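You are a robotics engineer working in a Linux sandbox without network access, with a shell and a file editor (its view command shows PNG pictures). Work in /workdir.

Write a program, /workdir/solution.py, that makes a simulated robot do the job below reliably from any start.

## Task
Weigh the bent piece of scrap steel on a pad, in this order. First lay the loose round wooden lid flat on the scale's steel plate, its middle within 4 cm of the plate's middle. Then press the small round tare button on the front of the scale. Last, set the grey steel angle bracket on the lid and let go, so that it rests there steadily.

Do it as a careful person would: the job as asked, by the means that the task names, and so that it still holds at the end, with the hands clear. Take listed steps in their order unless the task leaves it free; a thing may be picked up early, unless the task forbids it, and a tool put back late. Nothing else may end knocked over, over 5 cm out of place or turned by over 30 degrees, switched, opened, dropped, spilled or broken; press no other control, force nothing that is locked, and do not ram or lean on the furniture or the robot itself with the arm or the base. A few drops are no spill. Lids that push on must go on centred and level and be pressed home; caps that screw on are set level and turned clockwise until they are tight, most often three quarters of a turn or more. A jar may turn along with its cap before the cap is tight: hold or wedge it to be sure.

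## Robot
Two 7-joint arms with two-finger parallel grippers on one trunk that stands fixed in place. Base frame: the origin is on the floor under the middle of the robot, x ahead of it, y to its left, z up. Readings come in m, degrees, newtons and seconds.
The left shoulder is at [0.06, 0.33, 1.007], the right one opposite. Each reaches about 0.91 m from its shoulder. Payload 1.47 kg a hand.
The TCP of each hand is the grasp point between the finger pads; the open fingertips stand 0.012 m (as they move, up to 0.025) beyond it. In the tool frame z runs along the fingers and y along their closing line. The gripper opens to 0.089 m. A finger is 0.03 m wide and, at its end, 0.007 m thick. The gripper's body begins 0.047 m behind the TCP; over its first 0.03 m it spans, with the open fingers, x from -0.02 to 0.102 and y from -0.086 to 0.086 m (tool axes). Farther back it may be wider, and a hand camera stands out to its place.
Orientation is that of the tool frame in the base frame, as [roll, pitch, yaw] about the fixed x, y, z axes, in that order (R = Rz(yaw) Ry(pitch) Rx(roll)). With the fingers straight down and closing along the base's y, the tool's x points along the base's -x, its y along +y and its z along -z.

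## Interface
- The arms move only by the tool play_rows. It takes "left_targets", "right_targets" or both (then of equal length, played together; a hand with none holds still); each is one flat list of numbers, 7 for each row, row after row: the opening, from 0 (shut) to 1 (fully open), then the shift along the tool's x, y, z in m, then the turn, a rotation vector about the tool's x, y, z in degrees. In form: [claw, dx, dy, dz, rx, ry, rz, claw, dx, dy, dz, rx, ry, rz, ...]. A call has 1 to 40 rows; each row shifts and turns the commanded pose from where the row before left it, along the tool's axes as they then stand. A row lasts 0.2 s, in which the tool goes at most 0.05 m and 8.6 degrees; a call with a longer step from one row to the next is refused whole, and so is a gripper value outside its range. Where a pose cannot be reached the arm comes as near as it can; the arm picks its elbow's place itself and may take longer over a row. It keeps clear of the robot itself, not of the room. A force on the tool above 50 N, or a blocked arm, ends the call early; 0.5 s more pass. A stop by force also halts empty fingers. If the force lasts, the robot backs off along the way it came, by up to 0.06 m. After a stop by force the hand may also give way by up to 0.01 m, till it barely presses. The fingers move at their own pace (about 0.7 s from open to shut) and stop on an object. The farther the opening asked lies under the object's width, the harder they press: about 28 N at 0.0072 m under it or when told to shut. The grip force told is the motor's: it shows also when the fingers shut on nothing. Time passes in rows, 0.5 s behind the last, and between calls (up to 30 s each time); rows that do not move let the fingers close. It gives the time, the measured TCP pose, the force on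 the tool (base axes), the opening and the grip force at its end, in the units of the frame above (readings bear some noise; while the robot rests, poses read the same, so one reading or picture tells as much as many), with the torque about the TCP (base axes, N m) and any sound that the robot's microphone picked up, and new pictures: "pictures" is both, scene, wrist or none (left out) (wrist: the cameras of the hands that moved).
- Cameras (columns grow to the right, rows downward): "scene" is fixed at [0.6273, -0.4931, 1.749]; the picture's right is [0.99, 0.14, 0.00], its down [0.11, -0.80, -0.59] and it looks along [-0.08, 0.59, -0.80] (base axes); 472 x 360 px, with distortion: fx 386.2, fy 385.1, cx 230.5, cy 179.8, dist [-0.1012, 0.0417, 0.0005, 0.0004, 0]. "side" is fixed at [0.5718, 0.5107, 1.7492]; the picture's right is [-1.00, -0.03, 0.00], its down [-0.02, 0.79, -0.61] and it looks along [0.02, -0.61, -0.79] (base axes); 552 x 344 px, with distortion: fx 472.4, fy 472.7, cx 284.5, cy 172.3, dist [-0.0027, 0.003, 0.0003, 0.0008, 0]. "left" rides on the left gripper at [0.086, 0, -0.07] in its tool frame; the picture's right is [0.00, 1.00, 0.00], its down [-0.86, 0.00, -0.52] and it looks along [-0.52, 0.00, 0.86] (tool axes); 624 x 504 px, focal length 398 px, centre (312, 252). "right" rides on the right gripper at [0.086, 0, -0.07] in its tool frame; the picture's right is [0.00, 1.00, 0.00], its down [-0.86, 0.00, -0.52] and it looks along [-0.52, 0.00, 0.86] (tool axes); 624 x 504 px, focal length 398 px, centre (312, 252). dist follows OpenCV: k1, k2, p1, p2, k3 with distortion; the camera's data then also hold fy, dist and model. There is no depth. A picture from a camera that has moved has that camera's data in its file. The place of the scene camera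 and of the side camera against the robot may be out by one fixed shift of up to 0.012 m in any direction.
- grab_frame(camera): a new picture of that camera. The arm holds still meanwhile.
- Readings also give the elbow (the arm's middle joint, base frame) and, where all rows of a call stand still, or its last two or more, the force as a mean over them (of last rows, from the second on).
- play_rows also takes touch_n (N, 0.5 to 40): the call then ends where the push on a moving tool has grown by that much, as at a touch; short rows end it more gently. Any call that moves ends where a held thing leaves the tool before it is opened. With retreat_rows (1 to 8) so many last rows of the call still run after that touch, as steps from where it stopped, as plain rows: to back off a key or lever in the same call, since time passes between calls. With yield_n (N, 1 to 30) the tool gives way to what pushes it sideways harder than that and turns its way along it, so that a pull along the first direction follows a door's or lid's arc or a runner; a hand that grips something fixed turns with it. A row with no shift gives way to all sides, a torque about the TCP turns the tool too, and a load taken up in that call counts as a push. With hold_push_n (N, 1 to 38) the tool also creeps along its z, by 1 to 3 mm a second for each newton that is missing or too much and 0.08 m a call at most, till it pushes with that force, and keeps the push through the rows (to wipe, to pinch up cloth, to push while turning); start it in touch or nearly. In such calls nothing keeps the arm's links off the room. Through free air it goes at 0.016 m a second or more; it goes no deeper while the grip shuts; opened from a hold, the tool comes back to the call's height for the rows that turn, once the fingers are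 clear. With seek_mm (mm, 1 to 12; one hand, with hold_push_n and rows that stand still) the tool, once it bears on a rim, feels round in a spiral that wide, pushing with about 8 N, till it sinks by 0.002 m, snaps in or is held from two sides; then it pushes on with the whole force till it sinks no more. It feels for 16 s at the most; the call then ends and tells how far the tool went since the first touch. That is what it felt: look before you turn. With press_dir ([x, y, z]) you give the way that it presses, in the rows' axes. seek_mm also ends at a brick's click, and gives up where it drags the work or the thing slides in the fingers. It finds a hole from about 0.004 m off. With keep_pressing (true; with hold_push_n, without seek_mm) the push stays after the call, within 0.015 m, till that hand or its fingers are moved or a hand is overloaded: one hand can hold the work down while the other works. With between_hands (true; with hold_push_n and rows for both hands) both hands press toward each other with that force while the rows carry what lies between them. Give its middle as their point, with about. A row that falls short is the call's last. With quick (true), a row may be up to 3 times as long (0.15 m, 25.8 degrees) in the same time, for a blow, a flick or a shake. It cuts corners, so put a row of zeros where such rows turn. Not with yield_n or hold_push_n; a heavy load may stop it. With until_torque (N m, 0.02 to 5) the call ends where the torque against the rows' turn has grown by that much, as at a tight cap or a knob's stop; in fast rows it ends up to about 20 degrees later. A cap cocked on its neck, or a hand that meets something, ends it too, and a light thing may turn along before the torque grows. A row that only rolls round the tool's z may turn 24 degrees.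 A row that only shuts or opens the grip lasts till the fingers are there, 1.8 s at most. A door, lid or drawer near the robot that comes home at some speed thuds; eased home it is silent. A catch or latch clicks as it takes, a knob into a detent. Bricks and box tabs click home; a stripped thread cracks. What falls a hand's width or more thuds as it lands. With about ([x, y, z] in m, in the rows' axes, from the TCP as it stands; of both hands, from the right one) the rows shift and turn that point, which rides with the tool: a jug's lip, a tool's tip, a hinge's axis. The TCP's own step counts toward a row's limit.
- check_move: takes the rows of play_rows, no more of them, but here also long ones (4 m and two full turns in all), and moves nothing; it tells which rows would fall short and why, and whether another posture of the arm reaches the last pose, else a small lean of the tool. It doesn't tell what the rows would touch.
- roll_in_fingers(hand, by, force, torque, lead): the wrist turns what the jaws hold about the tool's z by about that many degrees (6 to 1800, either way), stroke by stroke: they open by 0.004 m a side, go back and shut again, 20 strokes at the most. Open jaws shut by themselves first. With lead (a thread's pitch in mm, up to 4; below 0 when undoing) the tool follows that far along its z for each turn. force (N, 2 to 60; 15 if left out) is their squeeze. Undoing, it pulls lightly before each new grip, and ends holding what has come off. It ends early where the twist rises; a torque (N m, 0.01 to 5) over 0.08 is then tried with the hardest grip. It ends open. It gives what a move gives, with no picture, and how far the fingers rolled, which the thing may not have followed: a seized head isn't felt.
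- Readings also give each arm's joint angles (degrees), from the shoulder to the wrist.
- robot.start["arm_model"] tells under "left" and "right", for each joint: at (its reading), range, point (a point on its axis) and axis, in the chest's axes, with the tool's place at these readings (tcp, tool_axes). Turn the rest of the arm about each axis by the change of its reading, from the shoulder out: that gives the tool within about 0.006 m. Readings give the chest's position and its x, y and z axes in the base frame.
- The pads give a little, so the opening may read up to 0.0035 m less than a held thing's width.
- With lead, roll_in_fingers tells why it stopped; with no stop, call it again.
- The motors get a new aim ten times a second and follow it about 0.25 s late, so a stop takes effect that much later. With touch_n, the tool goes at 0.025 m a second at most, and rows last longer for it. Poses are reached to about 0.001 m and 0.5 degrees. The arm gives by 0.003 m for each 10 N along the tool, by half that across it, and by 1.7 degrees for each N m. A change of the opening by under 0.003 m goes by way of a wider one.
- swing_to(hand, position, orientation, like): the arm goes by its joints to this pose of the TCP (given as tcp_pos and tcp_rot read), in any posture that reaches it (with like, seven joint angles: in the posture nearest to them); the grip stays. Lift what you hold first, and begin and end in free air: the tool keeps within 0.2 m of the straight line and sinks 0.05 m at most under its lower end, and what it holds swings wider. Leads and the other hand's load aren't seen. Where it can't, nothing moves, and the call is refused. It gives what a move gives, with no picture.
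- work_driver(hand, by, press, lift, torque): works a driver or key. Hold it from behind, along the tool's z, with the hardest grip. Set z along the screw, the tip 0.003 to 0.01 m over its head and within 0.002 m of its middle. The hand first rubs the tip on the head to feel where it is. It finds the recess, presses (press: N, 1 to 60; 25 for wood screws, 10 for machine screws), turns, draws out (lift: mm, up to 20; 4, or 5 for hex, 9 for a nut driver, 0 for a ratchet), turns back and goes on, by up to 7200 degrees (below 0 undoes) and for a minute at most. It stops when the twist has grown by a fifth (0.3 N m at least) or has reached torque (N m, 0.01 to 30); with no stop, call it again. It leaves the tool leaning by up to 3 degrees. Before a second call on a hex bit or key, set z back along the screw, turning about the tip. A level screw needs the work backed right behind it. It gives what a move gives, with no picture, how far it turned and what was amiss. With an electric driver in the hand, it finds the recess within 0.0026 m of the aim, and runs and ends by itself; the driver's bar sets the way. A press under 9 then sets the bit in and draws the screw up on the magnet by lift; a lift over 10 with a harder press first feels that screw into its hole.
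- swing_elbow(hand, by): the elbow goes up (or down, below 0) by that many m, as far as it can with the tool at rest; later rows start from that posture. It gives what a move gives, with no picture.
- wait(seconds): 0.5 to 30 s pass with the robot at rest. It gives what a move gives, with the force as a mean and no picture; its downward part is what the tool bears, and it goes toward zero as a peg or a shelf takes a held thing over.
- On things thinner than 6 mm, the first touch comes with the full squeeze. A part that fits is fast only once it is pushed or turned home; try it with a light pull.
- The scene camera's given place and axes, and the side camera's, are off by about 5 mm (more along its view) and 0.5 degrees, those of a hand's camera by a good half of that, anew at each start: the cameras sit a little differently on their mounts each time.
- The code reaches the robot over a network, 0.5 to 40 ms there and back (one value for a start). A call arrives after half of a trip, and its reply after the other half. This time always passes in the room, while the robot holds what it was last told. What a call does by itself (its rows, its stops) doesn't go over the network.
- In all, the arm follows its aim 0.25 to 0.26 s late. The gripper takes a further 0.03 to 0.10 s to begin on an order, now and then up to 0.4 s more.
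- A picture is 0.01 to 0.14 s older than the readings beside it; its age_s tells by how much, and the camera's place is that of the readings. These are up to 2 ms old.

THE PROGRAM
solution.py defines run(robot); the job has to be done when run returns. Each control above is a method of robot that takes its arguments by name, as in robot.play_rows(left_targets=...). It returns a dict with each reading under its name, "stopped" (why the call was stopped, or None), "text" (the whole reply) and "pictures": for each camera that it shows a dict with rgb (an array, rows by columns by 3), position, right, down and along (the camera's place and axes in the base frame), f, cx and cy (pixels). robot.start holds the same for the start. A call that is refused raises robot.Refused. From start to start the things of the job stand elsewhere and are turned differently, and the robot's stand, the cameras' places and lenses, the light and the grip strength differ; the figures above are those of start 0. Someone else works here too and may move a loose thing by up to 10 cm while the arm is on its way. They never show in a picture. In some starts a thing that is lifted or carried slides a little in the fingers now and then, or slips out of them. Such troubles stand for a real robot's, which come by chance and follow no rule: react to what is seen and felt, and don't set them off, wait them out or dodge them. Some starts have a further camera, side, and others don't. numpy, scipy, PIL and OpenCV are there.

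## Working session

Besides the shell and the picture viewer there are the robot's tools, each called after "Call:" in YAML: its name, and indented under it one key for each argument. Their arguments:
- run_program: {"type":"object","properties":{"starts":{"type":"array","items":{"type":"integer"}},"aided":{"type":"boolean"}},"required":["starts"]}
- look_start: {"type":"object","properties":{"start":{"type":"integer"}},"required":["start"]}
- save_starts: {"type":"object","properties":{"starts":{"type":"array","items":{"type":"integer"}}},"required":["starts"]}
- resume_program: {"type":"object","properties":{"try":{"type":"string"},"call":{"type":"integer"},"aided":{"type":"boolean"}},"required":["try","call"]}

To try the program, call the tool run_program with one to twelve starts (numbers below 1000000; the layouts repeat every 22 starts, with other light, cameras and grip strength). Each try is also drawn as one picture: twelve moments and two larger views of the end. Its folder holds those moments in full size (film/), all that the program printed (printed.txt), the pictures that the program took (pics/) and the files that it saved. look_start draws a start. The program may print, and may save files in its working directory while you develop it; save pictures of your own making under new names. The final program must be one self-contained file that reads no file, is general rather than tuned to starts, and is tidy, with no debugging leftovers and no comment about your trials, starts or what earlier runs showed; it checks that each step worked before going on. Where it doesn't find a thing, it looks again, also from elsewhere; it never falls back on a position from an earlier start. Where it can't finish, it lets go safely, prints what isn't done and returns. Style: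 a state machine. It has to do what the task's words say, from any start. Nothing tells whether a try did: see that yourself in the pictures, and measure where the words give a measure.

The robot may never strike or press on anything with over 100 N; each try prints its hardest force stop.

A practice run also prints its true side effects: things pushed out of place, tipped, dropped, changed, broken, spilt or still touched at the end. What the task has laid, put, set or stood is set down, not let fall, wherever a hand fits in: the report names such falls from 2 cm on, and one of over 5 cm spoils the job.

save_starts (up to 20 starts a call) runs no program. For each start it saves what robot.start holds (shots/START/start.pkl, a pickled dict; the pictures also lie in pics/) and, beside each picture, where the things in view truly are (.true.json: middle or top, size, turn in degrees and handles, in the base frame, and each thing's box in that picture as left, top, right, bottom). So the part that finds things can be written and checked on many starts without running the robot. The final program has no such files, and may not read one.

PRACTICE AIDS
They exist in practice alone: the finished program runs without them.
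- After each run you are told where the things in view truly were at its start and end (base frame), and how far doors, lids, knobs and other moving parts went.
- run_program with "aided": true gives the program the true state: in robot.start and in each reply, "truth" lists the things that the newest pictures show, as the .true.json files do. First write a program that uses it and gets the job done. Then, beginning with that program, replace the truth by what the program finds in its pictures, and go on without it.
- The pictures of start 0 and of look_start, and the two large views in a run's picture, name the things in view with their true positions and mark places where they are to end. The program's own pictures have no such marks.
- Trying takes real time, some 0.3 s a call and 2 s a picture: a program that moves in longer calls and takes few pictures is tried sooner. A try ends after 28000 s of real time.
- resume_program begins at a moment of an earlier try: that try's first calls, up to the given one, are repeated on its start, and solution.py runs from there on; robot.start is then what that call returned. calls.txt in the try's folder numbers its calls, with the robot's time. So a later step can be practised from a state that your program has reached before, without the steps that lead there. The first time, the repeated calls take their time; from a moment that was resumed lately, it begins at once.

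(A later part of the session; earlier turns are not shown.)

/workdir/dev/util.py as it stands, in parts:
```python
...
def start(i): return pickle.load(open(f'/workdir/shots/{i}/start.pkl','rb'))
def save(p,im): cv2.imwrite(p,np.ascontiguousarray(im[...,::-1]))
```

```bash
cd /workdir/dev; cat parts/50_job.py
```

```text
# ------------------------------------------------------------------------------------- the job

class Job:
    """The state machine: each state is a method that returns the next state, the last one None."""

    MOST_VISITS, MOST_SETBACKS = 16, 10
    OVERHANG_AT, OVERHANG_LEEWAY = 0.023, 0.005   # the lid's middle, inside the bench's edge
    LAID_AT, LAID_TILT = 0.024, 10.0              # the lid's middle, inside the plate's edge
    PINCH_OPENING, SLIDE_OPENING = 0.05, 0.02
    CENTRED = 0.012

    def __init__(self, robot):
        self.robot = robot
        self.readings = dict(robot.start)
        self.arms = [Arm(robot, side, self.readings) for side in ("left", "right")]
        self.room = Room()
        self.planner = Planner(self.arms, self.room)
        self.arm = None        # the arm at work; the other one is parked
        self.route = None
        self.put_back = None   # poses that take what the hand holds back to where it came from
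        self.lid = None        # middle of the lid's underside
        self.bracket = None
        self.tared = False
        self.setbacks = 0

    def run(self):
        state, visits = self.survey, Counter()
        while state:
            visits[state] += 1
            if visits[state] > self.MOST_VISITS or self.setbacks > self.MOST_SETBACKS:
                state = self.give_up
            try:
                state = state()
            except (Setback, self.robot.Refused) as trouble:
                print(f"{state.__name__}: {trouble}")
                self.setbacks += 1
                state = self.recover

    # ---- states

    def survey(self):
        """Finds the bench, the scale and the things on the bench."""
        raise NotImplementedError

    def find_lid(self):
        """Looks where the lid is and chooses the step that it needs."""
        self.lid = self.search(self.lid, self.see_lid)
        if self.lid is None:
            raise Setback("the lid is not to be seen")
        if self.lid_on_plate:
            if self.lid_off_centre > self.CENTRED:
                return self.centre_lid
            return self.find_bracket if self.tared else self.tare
        self.tared = False
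        if abs(self.room.edge.to_local(self.lid)[0] - self.OVERHANG_AT) < self.OVERHANG_LEEWAY:
            return self.pinch_lid
        return self.slide_lid_to_edge

    def slide_lid_to_edge(self):
        """Slides the lid to a place at the bench's edge where a hand can pinch it."""
        self.mark_in_the_way(bracket=True)
        abreast = self.room.edge.to_local(self.lid)[1]
        best_cost, best_lane = np.inf, None
        for aside in (0.0, -0.04, 0.04, -0.08, 0.08, -0.13, 0.13, -0.19, 0.19):
            spot = self.room.edge.to_base([self.OVERHANG_AT, abreast + aside, 0])
            cost = 8 * abs(aside)
            lane = self.room.lane(self.lid, spot) if cost + 1 < best_cost else None
            ranked = self.planner.rank(self.lid_routes(spot)) if lane else []
            if ranked and cost + ranked[0][0] < best_cost:
                best_cost, best_lane = cost + ranked[0][0], lane
        if best_lane is None:
            raise Setback("there is no free way for the lid to the bench's edge")
        self.slide_lid(best_lane, -self.room.edge.axes[:, 0])
        return self.find_lid

    def pinch_lid(self):
        """Takes the overhanging part of the lid by its two faces and lifts it."""
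        self.mark_in_the_way(bracket=True)
        ranked = self.planner.rank(self.lid_routes(self.lid))
        if not ranked:
            return self.slide_lid_to_edge
        arm, (_, stand_off, pinch, *lift) = self.enter(ranked)
        inward = self.room.edge.axes[:, 0]
        arm.move(stand_off)
        self.note("stand_off")
        arm.move(pinch.shifted(-0.012 * inward), step=0.01)
        if not arm.feel(0.026 * inward, 3):
            raise Setback("the bench's edge was not felt")
        self.note("felt edge")
        arm.shift(-0.003 * inward)
        arm.set_grip(0.0, 3)
        self.note("pinched")
        if not LID_HEIGHT - 0.006 < arm.opening < LID_HEIGHT + 0.005:
            raise Setback("the fingers did not get the lid")
        self.put_back = [pose.shifted(arm.aim.origin - pinch.origin) for pose in (*lift[2::-1], pinch)]
        arm.move(*self.put_back[2::-1], step=0.015)
        return self.lay_lid

    def lay_lid(self):
        """Lays the lid on the plate's front edge, far enough in to stay there."""
        arm, (*_, near, over, laid, out, away) = self.arm, self.route.poses
        self.note("lifted")
        arm.move(near, over)
        self.note("over")
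        self.check_hold(LID_HEIGHT)
        if not arm.feel(laid.origin - over.origin - 0.015 * UP, 2.5):
            raise Setback("the plate was not felt under the lid")
        self.note("laid")
        arm.grip = arm.opening
        arm.set_grip(0.06, 6)
        self.put_back = None
        self.lid = self.room.scale.to_base([self.LAID_AT - PLATE_DEPTH / 2, 0.03, 0])
        arm.move(out, step=0.01)
        arm.move(away)
        return self.find_lid

    def centre_lid(self):
        self.mark_in_the_way()
        self.slide_lid([self.lid, self.room.scale.origin], -self.room.scale.axes[:, 0])
        self.tared = False
        return self.find_lid

    def tare(self):
        """Presses the button with the shut fingertips until it clicks."""
        self.mark_in_the_way(bracket=True)
        scale = self.room.scale
        button, normal = scale.to_base(BUTTON), scale.axes @ PANEL_NORMAL
        arm, (_, near, press, away) = self.enter(self.planner.rank(self.tare_routes()))
        arm.move(near)
        seen = self.see_button([self.picture()], button)
        if seen is None:
            raise Setback("the tare button is not to be seen")
        arm.set_grip(0.0)
        arm.move(press.shifted(seen - button + 0.012 * normal), step=0.015)
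        for reach, force in ((0.024, 5), (0.004, 5)):
            arm.feel(-reach * normal, force)
            self.note("pressed", picture=False)
            self.tared = "click" in self.readings["text"]
            if self.tared:
                break
        arm.move(near, away, step=0.02)
        if not self.tared:
            raise Setback("the tare button did not click")
        return self.find_bracket

    def find_bracket(self):
        self.bracket = self.search(self.bracket and self.bracket.frame.origin, self.see_bracket)
        if self.bracket is None:
            raise Setback("the bracket is not to be seen")
        return self.check if self.bracket_on_lid else self.pick_bracket

    def pick_bracket(self):
        self.mark_in_the_way()
        arm, (_, above, grasp, lifted, *_) = self.enter(self.planner.rank(self.bracket_routes()))
        opening, width = self.route.opening, self.route.notes["width"]
        views = [self.picture()]
        arm.move(above)
        views.append(self.picture())
        planned, seen = self.bracket, self.see_bracket(views[1:], self.bracket.frame.origin)
        if (seen is None or seen.rest is not planned.rest or abs(wrap(seen.frame.heading - planned.frame.heading)) > 10
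                or np.linalg.norm(seen.frame.origin - planned.frame.origin) > 0.012):
            raise Setback("the bracket is no longer where it was")
        grasp = seen.frame.compose(self.route.notes["grasp"])
        arm.set_grip(opening)
        arm.move(at_height_of(grasp, above), step=0.01)
        if arm.feel(grasp.origin - arm.aim.origin, 3):
            raise Setback("the fingers met something on their way down")
        arm.set_grip(0.0, 4)
        self.note("gripped")
        self.check_hold(width)
        self.put_back = [lifted, grasp]
        arm.move(lifted, step=0.02)
        return self.set_bracket

    def set_bracket(self):
        arm, (*_, near, over, placed, out, away) = self.arm, self.route.poses
        width = self.route.notes["width"]
        self.note("lifted")
        arm.move(near)
        self.note("near")
        arm.move(over)
        self.check_hold(width)
        if not arm.feel(placed.origin - over.origin - 0.015 * UP, 2.5):
            raise Setback("the lid was not felt under the bracket")
        self.note("placed")
        arm.grip = arm.opening
        arm.set_grip(width + 0.03, 4)
        self.put_back = None
        self.bracket.frame.origin = self.lid + LID_HEIGHT * UP
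        arm.move(out, step=0.015)
        arm.move(away)
        return self.find_bracket

    def check(self):
        self.note("end")
        return self.finish

    def finish(self):
        self.park(self.arm)
        print("Done: the lid is on the plate, the scale is tared and the bracket rests on the lid.")

    def recover(self):
        """Puts back what the hand holds, draws the hand out and looks afresh."""
        self.note("trouble")
        self.let_go()
        if self.room.scale is None:
            return self.survey
        return self.find_bracket if self.tared else self.find_lid

    def give_up(self):
        try:
            self.let_go()
        except (Setback, self.robot.Refused) as trouble:
            print(f"give_up: {trouble}")
        steps = ("laying the lid in the plate's middle", "pressing tare", "setting the bracket on the lid")
        done = 2 if self.tared else int(self.lid is not None and self.lid_on_plate and self.lid_off_centre < 0.04)
        print("Not done: " + "; ".join(steps[done:]) + ".")

    # ---- what is known

    @property
    def lid_on_plate(self):
        return self.room.scale is not None and self.lid[2] > self.room.top + PLATE_HEIGHT / 2

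    @property
    def lid_off_centre(self):
        return float(np.linalg.norm(flat(self.lid - self.room.scale.origin)))

    @property
    def bracket_on_lid(self):
        offset = self.bracket.frame.origin - self.lid
        return offset[2] > LID_HEIGHT / 2 and np.linalg.norm(flat(offset)) < 0.03

    def mark_in_the_way(self, bracket=False):
        self.room.posts = [(self.bracket.frame.origin, 0.038, LONG_LEG)] if bracket and self.bracket else []

    def check_hold(self, width):
        if not 0.4 * width < self.arm.opening < width + 0.006:
            raise Setback("the fingers do not hold it")

    # ---- routes

    def look_routes(self, point, distance, slants):
        routes = []
        for arm, swerve, slant in product(self.arms, (-40, 0, 40), slants):
            heading = heading_of(point - arm.shoulder) + swerve
            axes = tool_axes(heading, CAMERA_TILT + slant)
            camera = point - distance * tool_axes(heading, slant)[:, 2]
            middle = Frame(camera - axes @ CAMERA_PLACE, axes)
            routes.append(Route(arm, [middle.shifted(side * distance * axes[:, 1]) for side in (-0.22, 0.22)],
                                FULL_OPENING, abs(slant) / 60))
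        return routes

    def slide_routes(self, lane, brink):
        routes = []
        for arm, swerve, tilt in product(self.arms, (-50, 0, 50), (0, 25, 45, 60)):
            axes = tool_axes(heading_of(lane[0] - arm.shoulder) + swerve, tilt)
            tips = np.array([-FINGER_WIDTH / 2 if tilt else 0, 0, tip_reach(self.SLIDE_OPENING)])
            on_lid = [Frame(point + LID_HEIGHT * UP - 0.008 * brink - axes @ tips, axes) for point in lane]
            routes.append(Route(arm, [on_lid[0].withdrawn(0.16), on_lid[0].shifted(0.04 * UP), *on_lid,
                                      on_lid[-1].withdrawn(0.14)], self.SLIDE_OPENING, tilt / 150))
        return routes

    def tare_routes(self):
        scale = self.room.scale
        button, normal = scale.to_base(BUTTON), scale.axes @ PANEL_NORMAL
        routes = []
        for arm, lean, roll in product(self.arms, (0, -10, 10), (0, -45, 45)):
            axes = tool_axes(scale.heading, PANEL_SLOPE + lean, roll)
            press = Frame(button - tip_reach(0) * axes[:, 2], axes)
            routes.append(Route(arm, [press.shifted(gap * normal) for gap in (0.2, 0.07, 0.0, 0.2)], 0.0,
                                abs(lean) / 20 + abs(roll) / 90))
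        return routes

    def lid_routes(self, spot):
        """From the pinch of a lid at this spot of the bench's edge to its release on the plate."""
        lid = level_frame(spot, self.room.edge.heading)
        inward = lid.axes[:, 0]
        out = self.room.edge.to_local(spot)[0] + 0.003
        laid = self.room.scale.compose(Frame(np.array([self.LAID_AT - PLATE_DEPTH / 2, 0.03,
                                                       LID_RADIUS * np.sin(np.radians(self.LAID_TILT))]),
                                             turn([0, 1, 0], self.LAID_TILT)))
        front = -self.room.scale.axes[:, 0]
        routes = []
        for arm, slant, roll in product(self.arms, (-50, -35, -20, -10, 0, 10, 20, 35, 50), (-90, 90)):
            axes, across = tool_axes(slant, 90, roll), np.sin(np.radians(slant))
            tips = np.array([-out - FINGER_WIDTH / 2 * abs(across), 0.012 * across, LID_HEIGHT / 2 + 0.001])
            grasp = Frame(tips - tip_reach(LID_HEIGHT) * axes[:, 2], axes)
            pinch, lay = lid.compose(grasp), laid.compose(grasp)
            poses = [pinch.shifted(along * inward + up * UP) for along, up in
                     ((-0.04, 0.2), (-0.04, 0), (0, 0), (0, 0.016), (0.03, 0.045), (0.05, 0.13))]
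            poses += [lay.shifted(back * front + up * UP) for back, up in
                      ((0.06, 0.04), (0, 0.018), (0, 0), (0.05, 0.01), (0.08, 0.16))]
            routes.append(Route(arm, poses, self.PINCH_OPENING, (slant / 45) ** 2))
        return routes

    def bracket_routes(self):
        """From a grasp of the bracket to its release on the lid."""
        bracket, seat = self.bracket, self.lid + LID_HEIGHT * UP
        clear = max(seat[2] - bracket.frame.origin[2], 0) + 0.025
        routes = []
        for (point, closing, width), side, tilt in product(bracket.rest.grasps, (-90, 90), (15, 30, 45, 55)):
            axes = tool_axes(closing + side, tilt)
            grasp = Frame(point + tip_drop(axes, 0) * UP - 0.012 * flat(axes[:, 2]), axes)
            pick = bracket.frame.compose(grasp)
            for arm, swerve in product(self.arms, (-25, 0, 25)):
                heading = heading_of(seat - arm.shoulder) + swerve - closing - side
                place = level_frame(seat, heading).compose(grasp)
                back = -unit(flat(seat - bracket.frame.origin) + 1e-6)
                poses = [pick.shifted(up * UP) for up in (0.2, 0.065, 0, clear)]
                poses += [place.shifted(0.03 * back + 0.025 * UP), place.shifted(0.02 * UP), place,
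                          place.withdrawn(0.06), place.withdrawn(0.15)]
                routes.append(Route(arm, poses, width + 0.028, 1.0 * (width > SHEET), dict(grasp=grasp, width=width)))
        return routes

    # ---- moves

    def park(self, arm):
        self.travel(arm, arm.parked)

    def travel(self, arm, posture, goal=None):
        if goal is None and np.abs(arm.posture - posture).max() < 0.15:
            return
        path = self.planner.swing_path(arm, posture)
        if path is None:
            raise NoWay(f"there is no free way for the {arm.side} arm")
        for stop in path[:-1]:
            arm.swing(stop)
        arm.swing(posture, goal)

    def enter(self, ranked):
        """Brings a hand, open, to the first pose of the best route that works; gives the arm and the poses."""
        for _, route, posture in ranked[:5]:
            try:
                for other in self.arms:
                    if other is not route.arm:
                        self.park(other)
                self.arm = route.arm
                self.travel(route.arm, posture, route.poses[0])
            except (NoWay, self.robot.Refused) as trouble:
                print("enter", trouble)
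                continue
            if route.arm.can_follow(route.poses[1:]):
                self.route = route
                route.arm.grip = max(route.opening, 0.05)
                return route.arm, route.poses
            print("cannot follow")
        raise Setback("no hand can get there")

    def slide_lid(self, lane, brink):
        """Presses on the lid with the fingertips and takes it along a lane; keeps back from the brink."""
        arm, (_, above, *on_lid, away) = self.enter(self.planner.rank(self.slide_routes(lane, brink)))
        arm.move(above)
        seen = self.see_lid([self.picture()], self.lid)
        if seen is None or np.linalg.norm(seen - self.lid) > 0.015:
            raise Setback("the lid is no longer where it was")
        arm.set_grip(self.SLIDE_OPENING)
        arm.move(on_lid[0].shifted(0.018 * UP), step=0.01)
        if not arm.feel(-0.036 * UP, 2):
            raise Setback("the lid was not felt")
        self.note("on lid", picture=False)
        arm.drag([pose.origin for pose in on_lid[1:]])
        self.note("slid", picture=False)
        self.lid = lane[-1]
        arm.move(away)

    def let_go(self):
        """Sets down what the hand holds where it came from, and draws the hand back and up."""
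        arm = self.arm
        if arm is None:
            return
        put_back, self.put_back = self.put_back, None
        if put_back and arm.opening > 0.001:
            *way, down = put_back
            arm.move(arm.aim.shifted(0.02 * UP), *way, down.shifted(0.015 * UP), step=0.02)
            arm.feel(-0.025 * UP, 2.5)
        arm.grip = arm.opening
        if arm.read("grasp_force") > 3:
            arm.set_grip(arm.opening + 0.028, 4)
        rise = self.room.top + 0.25 - arm.aim.origin[2] if self.room.edge else 0
        if rise > 0:
            back = arm.aim.shifted(-0.04 * arm.aim.axes[:, 2])
            arm.move(back, back.shifted(rise * UP), step=0.02)

    # ---- looks

    def picture(self):
        self.robot.wait(seconds=0.5)
        return self.view_of(self.robot.grab_frame(camera=self.arm.side))

    def look_at(self, point, distance, slants=(0, -15, 15, 30)):
        """Two pictures of a point, from places side by side."""
        arm, (_, second) = self.enter(self.planner.rank(self.look_routes(point, distance, slants)))
        if arm.opening < FULL_OPENING - 0.005:
            arm.set_grip(FULL_OPENING)
        views = [self.picture()]
        arm.move(second)
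        return views + [self.picture()]

    def search(self, last_seen, see):
        """Looks for a thing where it was last, then all over the bench and the scale."""
        places = [self.room.scale.to_base(point) for point in
                  ([-0.3, -0.2, -PLATE_HEIGHT], [-0.3, 0.05, -PLATE_HEIGHT], [-0.08, 0, 0])]
        if last_seen is not None:
            found = see(self.look_at(last_seen, 0.32), last_seen)
            if found is not None:
                return found
        for place in places:
            found = see(self.look_at(place, 0.42), None)
            if found is not None:
                return found
        return None


def at_height_of(pose, other):
    return Frame(at_height(pose.origin, other.origin[2]), pose.axes)
```

```bash
cd /workdir/dev; cat aided.py off.py t5.py t7.py sheet.py util.py; ls /workdir /workdir/runs | head -50; ls /workdir/shots/0 /workdir/shots/0/pics; cat /workdir/shots/0/pics/000_scene.true.json
```

```text
import pickle, time
np.set_printoptions(precision=4, suppress=True, linewidth=160)
import builtins
NOTES=open('notes.txt','w')
def print(*a):
    builtins.print(*a,file=NOTES,flush=True)
    if not str(a[0]).startswith('  '): builtins.print(*a)
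def tr(truth,name):
    for t in truth or []:
        if t['name']==name and t.get('size',[0.1])[0]>0.055: return t
class Sponge:
    def __init__(s,c): s.c=np.array(c)
    def sample(s,p): return np.linalg.norm(p[...,:2]-s.c[:2],axis=-1)-0.045
class Aided(Job):
    log=[]; tag=''
    def view_of(self,reply):
        pic=dict(reply['pictures'][self.arm.side]); rgb=pic.pop('rgb')
        self.log.append(dict(tag=self.tag,state=self.state_name(),t=self.readings['t'],side=self.arm.side,pic=pic,png=cv2.imencode('.png',rgb[...,::-1])[1],truth=reply.get('truth'),opening=self.arm.opening,pose=(self.arm.pose.origin,self.arm.pose.axes)))
        self.tag=''
        return reply.get('truth')
    def state_name(self):
        import traceback
        return '/'.join(f.name for f in traceback.extract_stack()[:-2] if hasattr(Job,f.name) and f.name not in('run','picture'))
    def note(self,tag,picture=True):
        a=self.arm; s=''
        if picture and a:
            self.tag=tag; T=self.picture()
            for n in('lid','steel angle bracket'):
                t=tr(T,n)
                if t and np.linalg.norm(a.pose.to_local(t['centre']))<0.15: s+=f" {n[:5]} {t['centre']} tilt {t['tilt']} yaw {t['yaw']} inhand {(a.pose.to_local(t['centre'])*1000).round()}"
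        if a: print(f"  {tag} t={self.readings['t']} {a.side} o={a.opening} F={a.read('wrist_force')} err={((a.pose.origin-a.aim.origin)*1000).round()}"+s, [k for k in self.readings['text'].split('\n') if k.startswith('heard')] or '')
    def survey(self):
        T=self.robot.start['truth']; pan=tr(T,'sample scale pan'); hd=pan['yaw']+90
        self.lid=at_height(tr(T,'lid')['centre'],0.9); scale=level_frame(pan['top'],hd)
        self.look_at(self.lid,0.46,(0,-15,-30))
        self.room.edge=level_frame(scale.to_base([-0.45,-0.22,-0.105]),hd); self.room.scale=scale
        self.room.clutter=Sponge(tr(T,'sponge')['centre'])
        self.bracket=self.see_bracket(self.look_at(scale.to_base([-0.2,0,-0.05]),0.42),None)
        return self.find_lid
    def see_lid(self,views,near):
        for T in views[::-1]:
            t=tr(T,'lid')
            if t:
                print('  lid',t['centre'],t['tilt'],'t',self.readings['t']); return np.array(t['centre'])-0.0125*UP if t['centre'][2]>0.8 else None
    def see_button(self,views,near): return near
    def see_bracket(self,views,near):
        for T in views[::-1]:
            t=tr(T,'steel angle bracket')
            if t:
                print('  bracket',t['centre'],t['yaw'],t['tilt'],'t',self.readings['t'])
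                if t['tilt']>10: self.setbacks=99; print('TIPPED',t)
                return Bracket(level_frame(np.array(t['centre'])-0.0225*UP,t['yaw']),RESTS[0])
class Spy:
    def __init__(s,r): s.r=r; s.start=r.start; s.Refused=r.Refused; s.f=open('spy.txt','w')
    def __getattr__(s,n):
        def f(**k):
            a={x:(np.round(y,3).tolist() if not x.endswith('targets') else len(y)//7) if isinstance(y,list) else y for x,y in k.items()}
            h=k.get('hand') or ('left' if 'left_targets' in k else 'right')
            try: o=getattr(s.r,n)(**k)
            except s.Refused as e: builtins.print(n,a,'REFUSED',e,file=s.f,flush=True); raise
            builtins.print(n,a,'->',o.get('t'),o.get(h+'_tcp_pos'),o.get(h+'_opening'),o.get(h+'_joint angles'),[l for l in o['text'].split('\n') if not l.startswith(('left_','right_','chest','t:','left j','right j'))],file=s.f,flush=True); return o
        return f
def run(robot):
    job=Aided(Spy(robot)); t0=time.process_time()
    try: job.run()
    finally:
        pickle.dump(job.log,open('log.pkl','wb')); print('cpu',round(time.process_time()-t0))
from util import *
import time,glob as _g
for f in sorted(_g.glob('/workdir/dev/parts/*.py')): exec(open(f).read())
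class FR:
    class Refused(Exception): pass
class Sponge:
    def __init__(s,c): s.c=np.array(c)
    def sample(s,p): return np.linalg.norm(p[...,:2]-s.c[:2],axis=-1)-0.045
def setup(i):
    s=start(i); th=truth(i); r=FR(); r.start=s; job=Job(r)
    hd=th['sample scale pan']['yaw']+90; scale=level_frame(th['sample scale pan']['top'],hd)
    job.room.edge=level_frame(scale.to_base([-0.45,-0.22,-0.105]),hd); job.room.scale=scale
    job.room.clutter=Sponge(th['sponge']['centre'])
    job.lid=at_height(th['lid']['centre'],0.9); b=th['steel angle bracket']
    job.bracket=Bracket(level_frame(at_height(b['centre'],0.9),b['yaw']),RESTS[0])
    for a in job.arms: job.readings[a.side+'_joint angles']=np.degrees(a.parked)
    return job
def logs(name):
    L=pickle.load(open(name,'rb'))
    for e in L: e['pic']['rgb']=cv2.imdecode(e['png'],1)[...,::-1].copy()
    return L
from off import *
import sys
def best(job,routes):
    rk=job.planner.rank(routes)
    if not rk: return '  NONE        '
    c,r,q=rk[0]; ax=r.poses[0].axes
    return '%4.1f %s t%2.0f n%3d'%(c,r.arm.side[0],np.degrees(np.arccos(-ax[2,2])),len(rk))+('W' if r.notes.get('width',0)>0.01 else ' ')
for i in map(int,sys.argv[1:]):
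    job=setup(i); R=job.room; t=time.time(); o=[]
    job.mark_in_the_way(True)
    spot=R.edge.to_base([0.023,0,0]); laid=R.scale.to_base([-0.097,0.03,0])
    o.append(best(job,job.slide_routes([job.lid,spot],-R.edge.axes[:,0])))
    o.append(best(job,job.lid_routes(spot)))
    o.append(best(job,job.slide_routes([laid,R.scale.origin],-R.edge.axes[:,0])))
    o.append(best(job,job.look_routes(R.scale.origin,0.32,(0,-15,15,30))))
    o.append(best(job,job.tare_routes()))
    job.mark_in_the_way(); job.lid=R.scale.origin
    o.append(best(job,job.bracket_routes()))
    print('%2d'%i,' | '.join(o),'%.0fs'%(time.time()-t),flush=True)
from off import *
def V(e): return View(e['pic'],Frame(*e['pose']),e['opening'])
if __name__=='__main__':
    ims=[]
    for f,ks in (('data/016_start124.pkl',(0,6,11,25)),('data/016_start123.pkl',(4,17,24,26))):
        L=logs(f)
        for k in ks:
            v=V(L[k]); im=L[k]['pic']['rgb'].copy(); m=np.isnan(v.colour[...,0]); im[m^ndimage.binary_erosion(m,iterations=2)]=(255,0,0); ims.append(cv2.resize(im,None,fx=0.7,fy=0.7))
    save('m.png',np.vstack([np.hstack(ims[:4]),np.hstack(ims[4:])]))
    for f in sorted(glob.glob('data/*.pkl')):
        g=[((e['pic']['rgb'].min(2)>250).mean(),(e['pic']['rgb'].max(2)>253).mean(),e['pic']['age_s']) for e in logs(f)]
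        print(f[5:-4],np.max(g,0).round(2),end='; ')
from off import *
import sys
L=logs(sys.argv[1]); W=int(sys.argv[2]); cols=int(sys.argv[3]); pick=[int(k) for k in sys.argv[4:]] or range(len(L)); ims=[]
for k in pick:
    e=L[k]; im=cv2.resize(e['pic']['rgb'],(W,W*504//624),interpolation=cv2.INTER_AREA); cv2.putText(im,f"{k} {e['state'].split('/')[0]} {e['tag']} {e['side'][0]}",(2,14),0,0.5,(255,0,0),2); ims.append(im)
while len(ims)%cols: ims.append(ims[0]*0)
save('m.png',np.vstack([np.hstack(ims[k:k+cols]) for k in range(0,len(ims),cols)]))
import json,cv2,numpy as np,pickle,glob
np.set_printoptions(precision=4, suppress=True, linewidth=160)
def load(p):
    p=p.replace('.png','')
    d=json.load(open(p+'.json')); d={k:(np.array(v) if isinstance(v,list) else v) for k,v in d.items()}
    d['rgb']=cv2.imread(p+'.png')[...,::-1].copy(); return d
def proj(c,P):
    P=np.asarray(P,float)-c['position']; x=P@c['right']; y=P@c['down']; z=P@c['along']; x=x/z; y=y/z
    if 'dist' in c:
        k1,k2,p1,p2,k3=c['dist']; r=x*x+y*y; g=1+k1*r+k2*r*r+k3*r**3
        x,y=x*g+2*p1*x*y+p2*(r+2*x*x), y*g+p1*(r+2*y*y)+2*p2*x*y
    return np.stack([c['f']*x+c['cx'],c.get('fy',c['f'])*y+c['cy']],-1)
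def ray(c,u,v):
    x,y=(u-c['cx'])/c['f'],(v-c['cy'])/c.get('fy',c['f'])
    if 'dist' in c:
        x,y=cv2.undistortPoints(np.array([[[u,v]]],float),np.array([[c['f'],0,c['cx']],[0,c['fy'],c['cy']],[0,0,1]]),c['dist'])[0,0]
    return c['along']+x*c['right']+y*c['down']
def hit(c,u,v,z):
    d=ray(c,u,v); return c['position']+d*(z-c['position'][2])/d[2]
def ortho(c,z,x0,x1,y0,y1,res=0.001,grid=0.05):
    X,Y=np.meshgrid(np.arange(x1,x0,-res),np.arange(y1,y0,-res),indexing='ij')
    uv=proj(c,np.stack([X,Y,np.full_like(X,z)],-1)).astype(np.float32)
    im=cv2.remap(c['rgb'],uv[...,0],uv[...,1],cv2.INTER_CUBIC)
    if grid:
        for x in np.arange(np.ceil(x0/grid)*grid,x1,grid):
            r=int(round((x1-x)/res)); im[r:r+1,::3]=(255,0,0); cv2.putText(im,'%.2f'%x,(0,r),0,0.4,(255,255,0),1)
        for y in np.arange(np.ceil(y0/grid)*grid,y1,grid):
            k=int(round((y1-y)/res)); im[::3,k:k+1]=(255,0,0); cv2.putText(im,'%.2f'%y,(k,12),0,0.4,(255,255,0),1)
    return im
def truth(i):
    th={}
    for f in glob.glob(f'/workdir/shots/{i}/pics/*.true.json'):
        for t in json.load(open(f))['things']: th.setdefault(t['name'],t)
    return th
def start(i): return pickle.load(open(f'/workdir/shots/{i}/start.pkl','rb'))
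def save(p,im): cv2.imwrite(p,np.ascontiguousarray(im[...,::-1]))
/workdir:
dev
pics
runs
shots
solution.py
start0

/workdir/runs:
003_start0
004_start0
005_start0
006_start0
007_start0
007_start1
007_start3
007_start7
008_start7
009_start0
010_start0
011_start2
012_start110
012_start111
012_start112
012_start113
012_start114
012_start115
012_start116
012_start117
012_start118
012_start119
012_start120
013_start114
014_start114
015_start114
016_start121
016_start122
016_start123
016_start124
016_start125
016_start126
016_start127
016_start128
016_start129
016_start130
016_start131
016_start141
/workdir/shots/0:
pics
start.pkl

/workdir/shots/0/pics:
000_left.json
000_left.png
000_left.true.json
000_right.json
000_right.png
000_right.true.json
000_scene.json
000_scene.png
000_scene.true.json
000_side.json
000_side.png
000_side.true.json
{"time_s": 0.0, "things": [{"name": "lid", "centre": [0.51, -0.15, 0.913], "size": [0.1, 0.1, 0.025], "yaw": 90.0, "tilt": 0, "foot_top_z": [0.9, 0.925], "box": [181, 243, 225, 286]}, {"name": "sample scale pan", "top": [0.83, 0.07, 1.005], "size": [0.296, 0.22], "yaw": -90.0}, {"name": "sample scale tare button", "centre": [0.666, 0.01, 0.964], "handles": [[0.666, 0.01, 0.966]], "moves": "slides", "axis": [0.51, 0.0, -0.86], "now": -0.0, "shut_open": [0.0, 0.002], "box": [275, 200, 281, 207]}, {"name": "steel angle bracket", "centre": [0.502, 0.115, 0.922], "size": [0.06, 0.04, 0.045], "yaw": 34.0, "tilt": 0, "foot_top_z": [0.9, 0.945], "box": [205, 159, 231, 187]}, {"name": "sponge", "centre": [0.49, 0.0, 0.916], "corners": [[0.453, 0.039, 0.903], [0.468, -0.049, 0.917], [0.527, -0.039, 0.903], [0.512, 0.049, 0.903]], "top_z": 0.932, "box": [192, 190, 219, 229]}]}
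```

```bash
cd /workdir/dev; python3 sheet.py data/016_start121.pkl 312 6
```

```text
(no output)
```

View /workdir/dev/m.png

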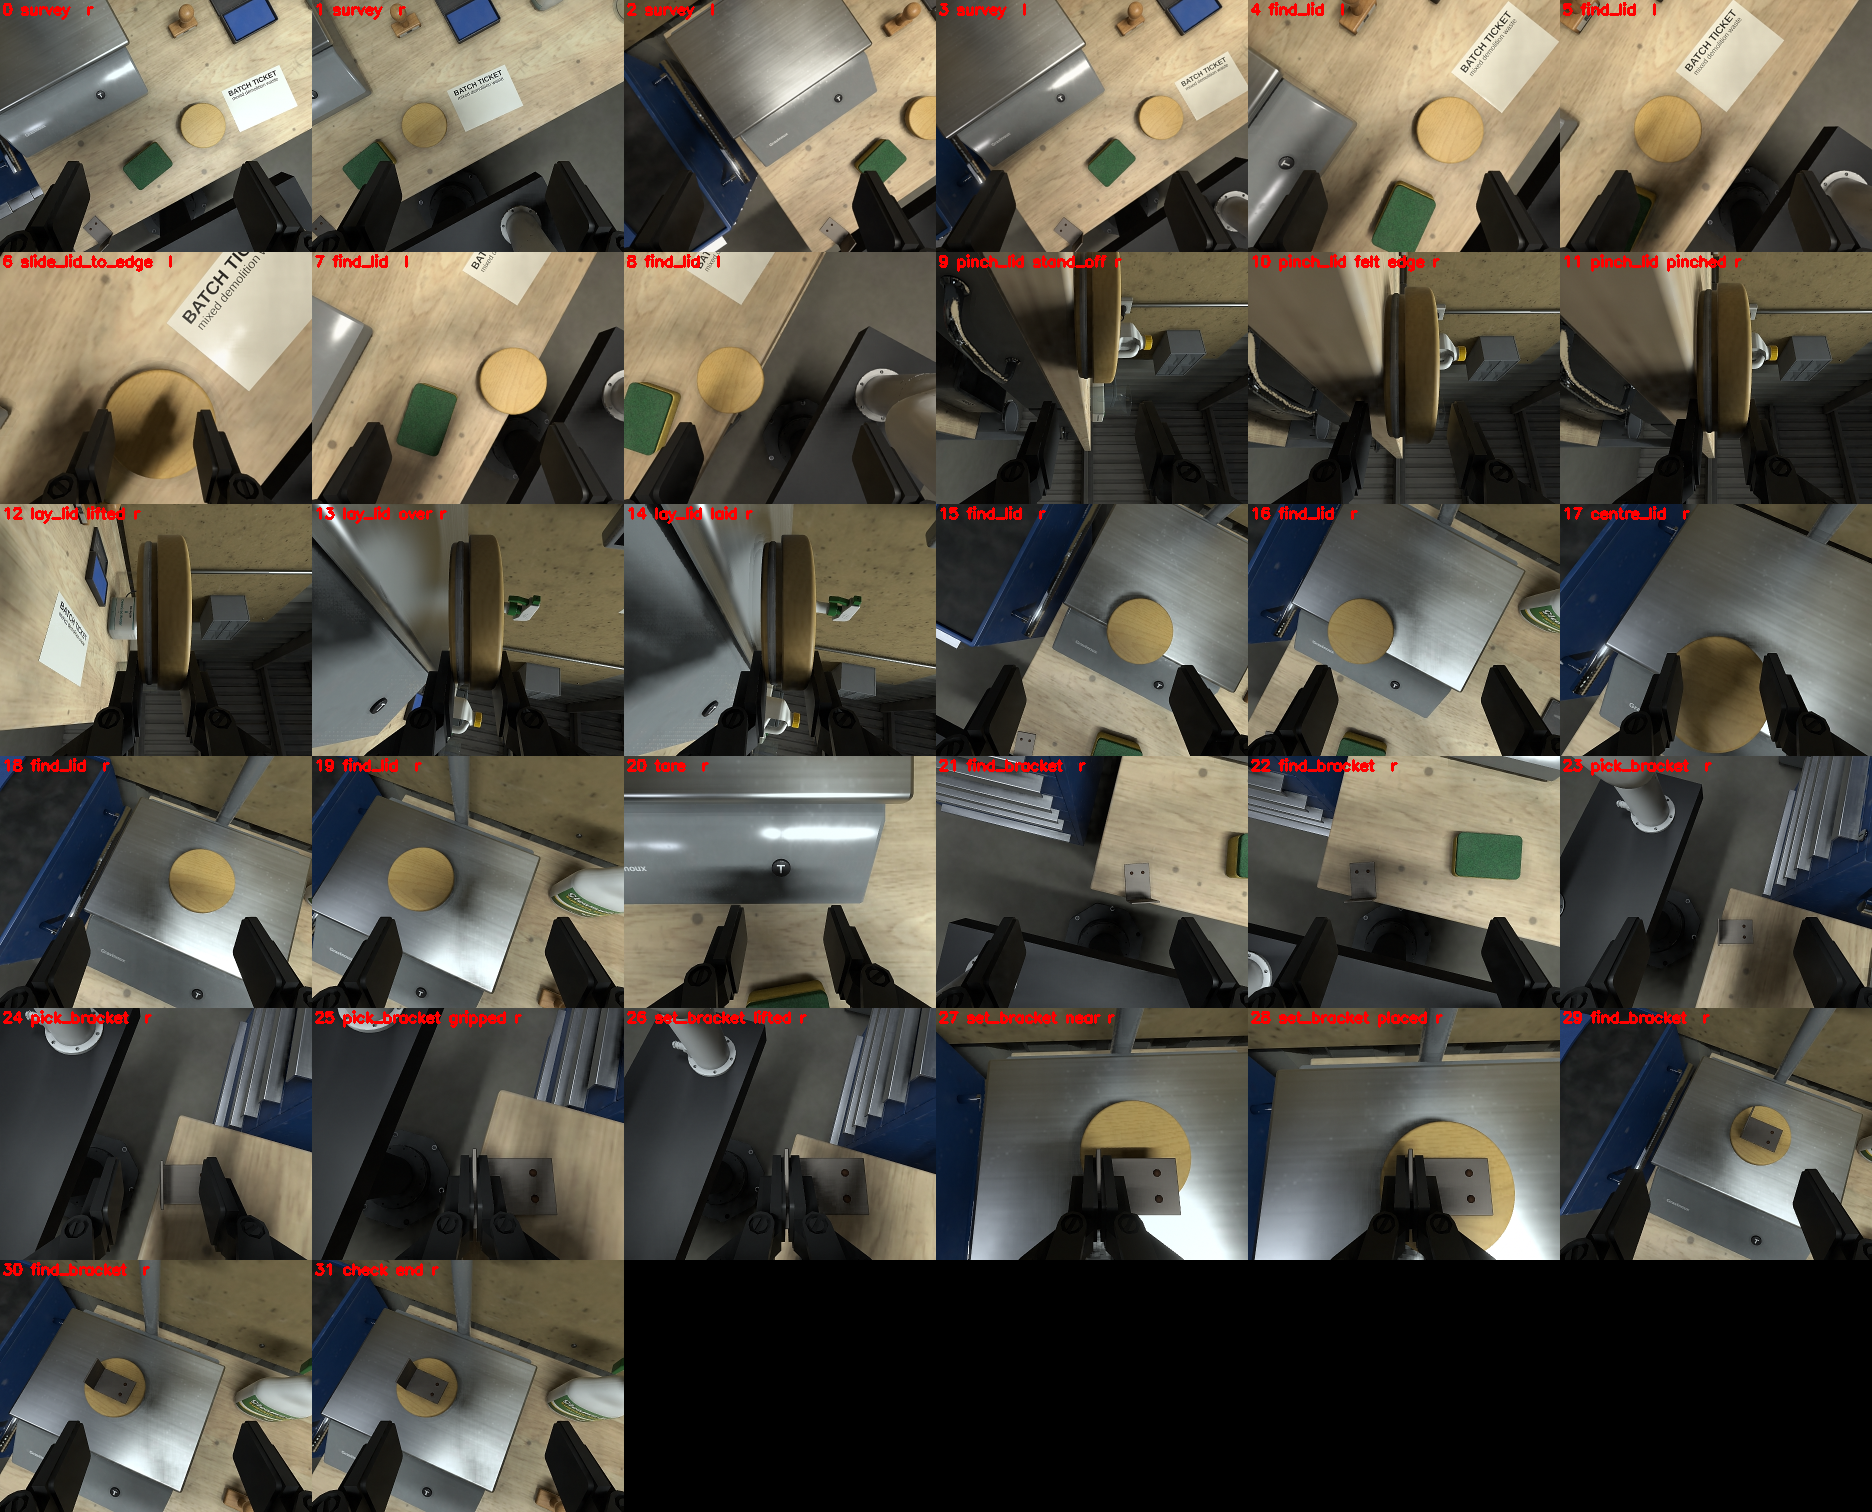

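```bash
cd /workdir/dev; cat > m2.py <<'EOF'
from util import *
import sys
ims=[]
for i in range(22):
    s=start(i)
    a=[cv2.resize(s['pictures'][k]['rgb'],(234,189),interpolation=cv2.INTER_AREA) for k in ('left','right')]
    im=np.hstack(a); cv2.putText(im,str(i),(2,14),0,0.5,(255,0,0),2); ims.append(im)
while len(ims)%4: ims.append(ims[0]*0)
save('m2.png',np.vstack([np.hstack(ims[k:k+4]) for k in range(0,len(ims),4)]))
EOF
python3 m2.py
```

```text
(no output)
```

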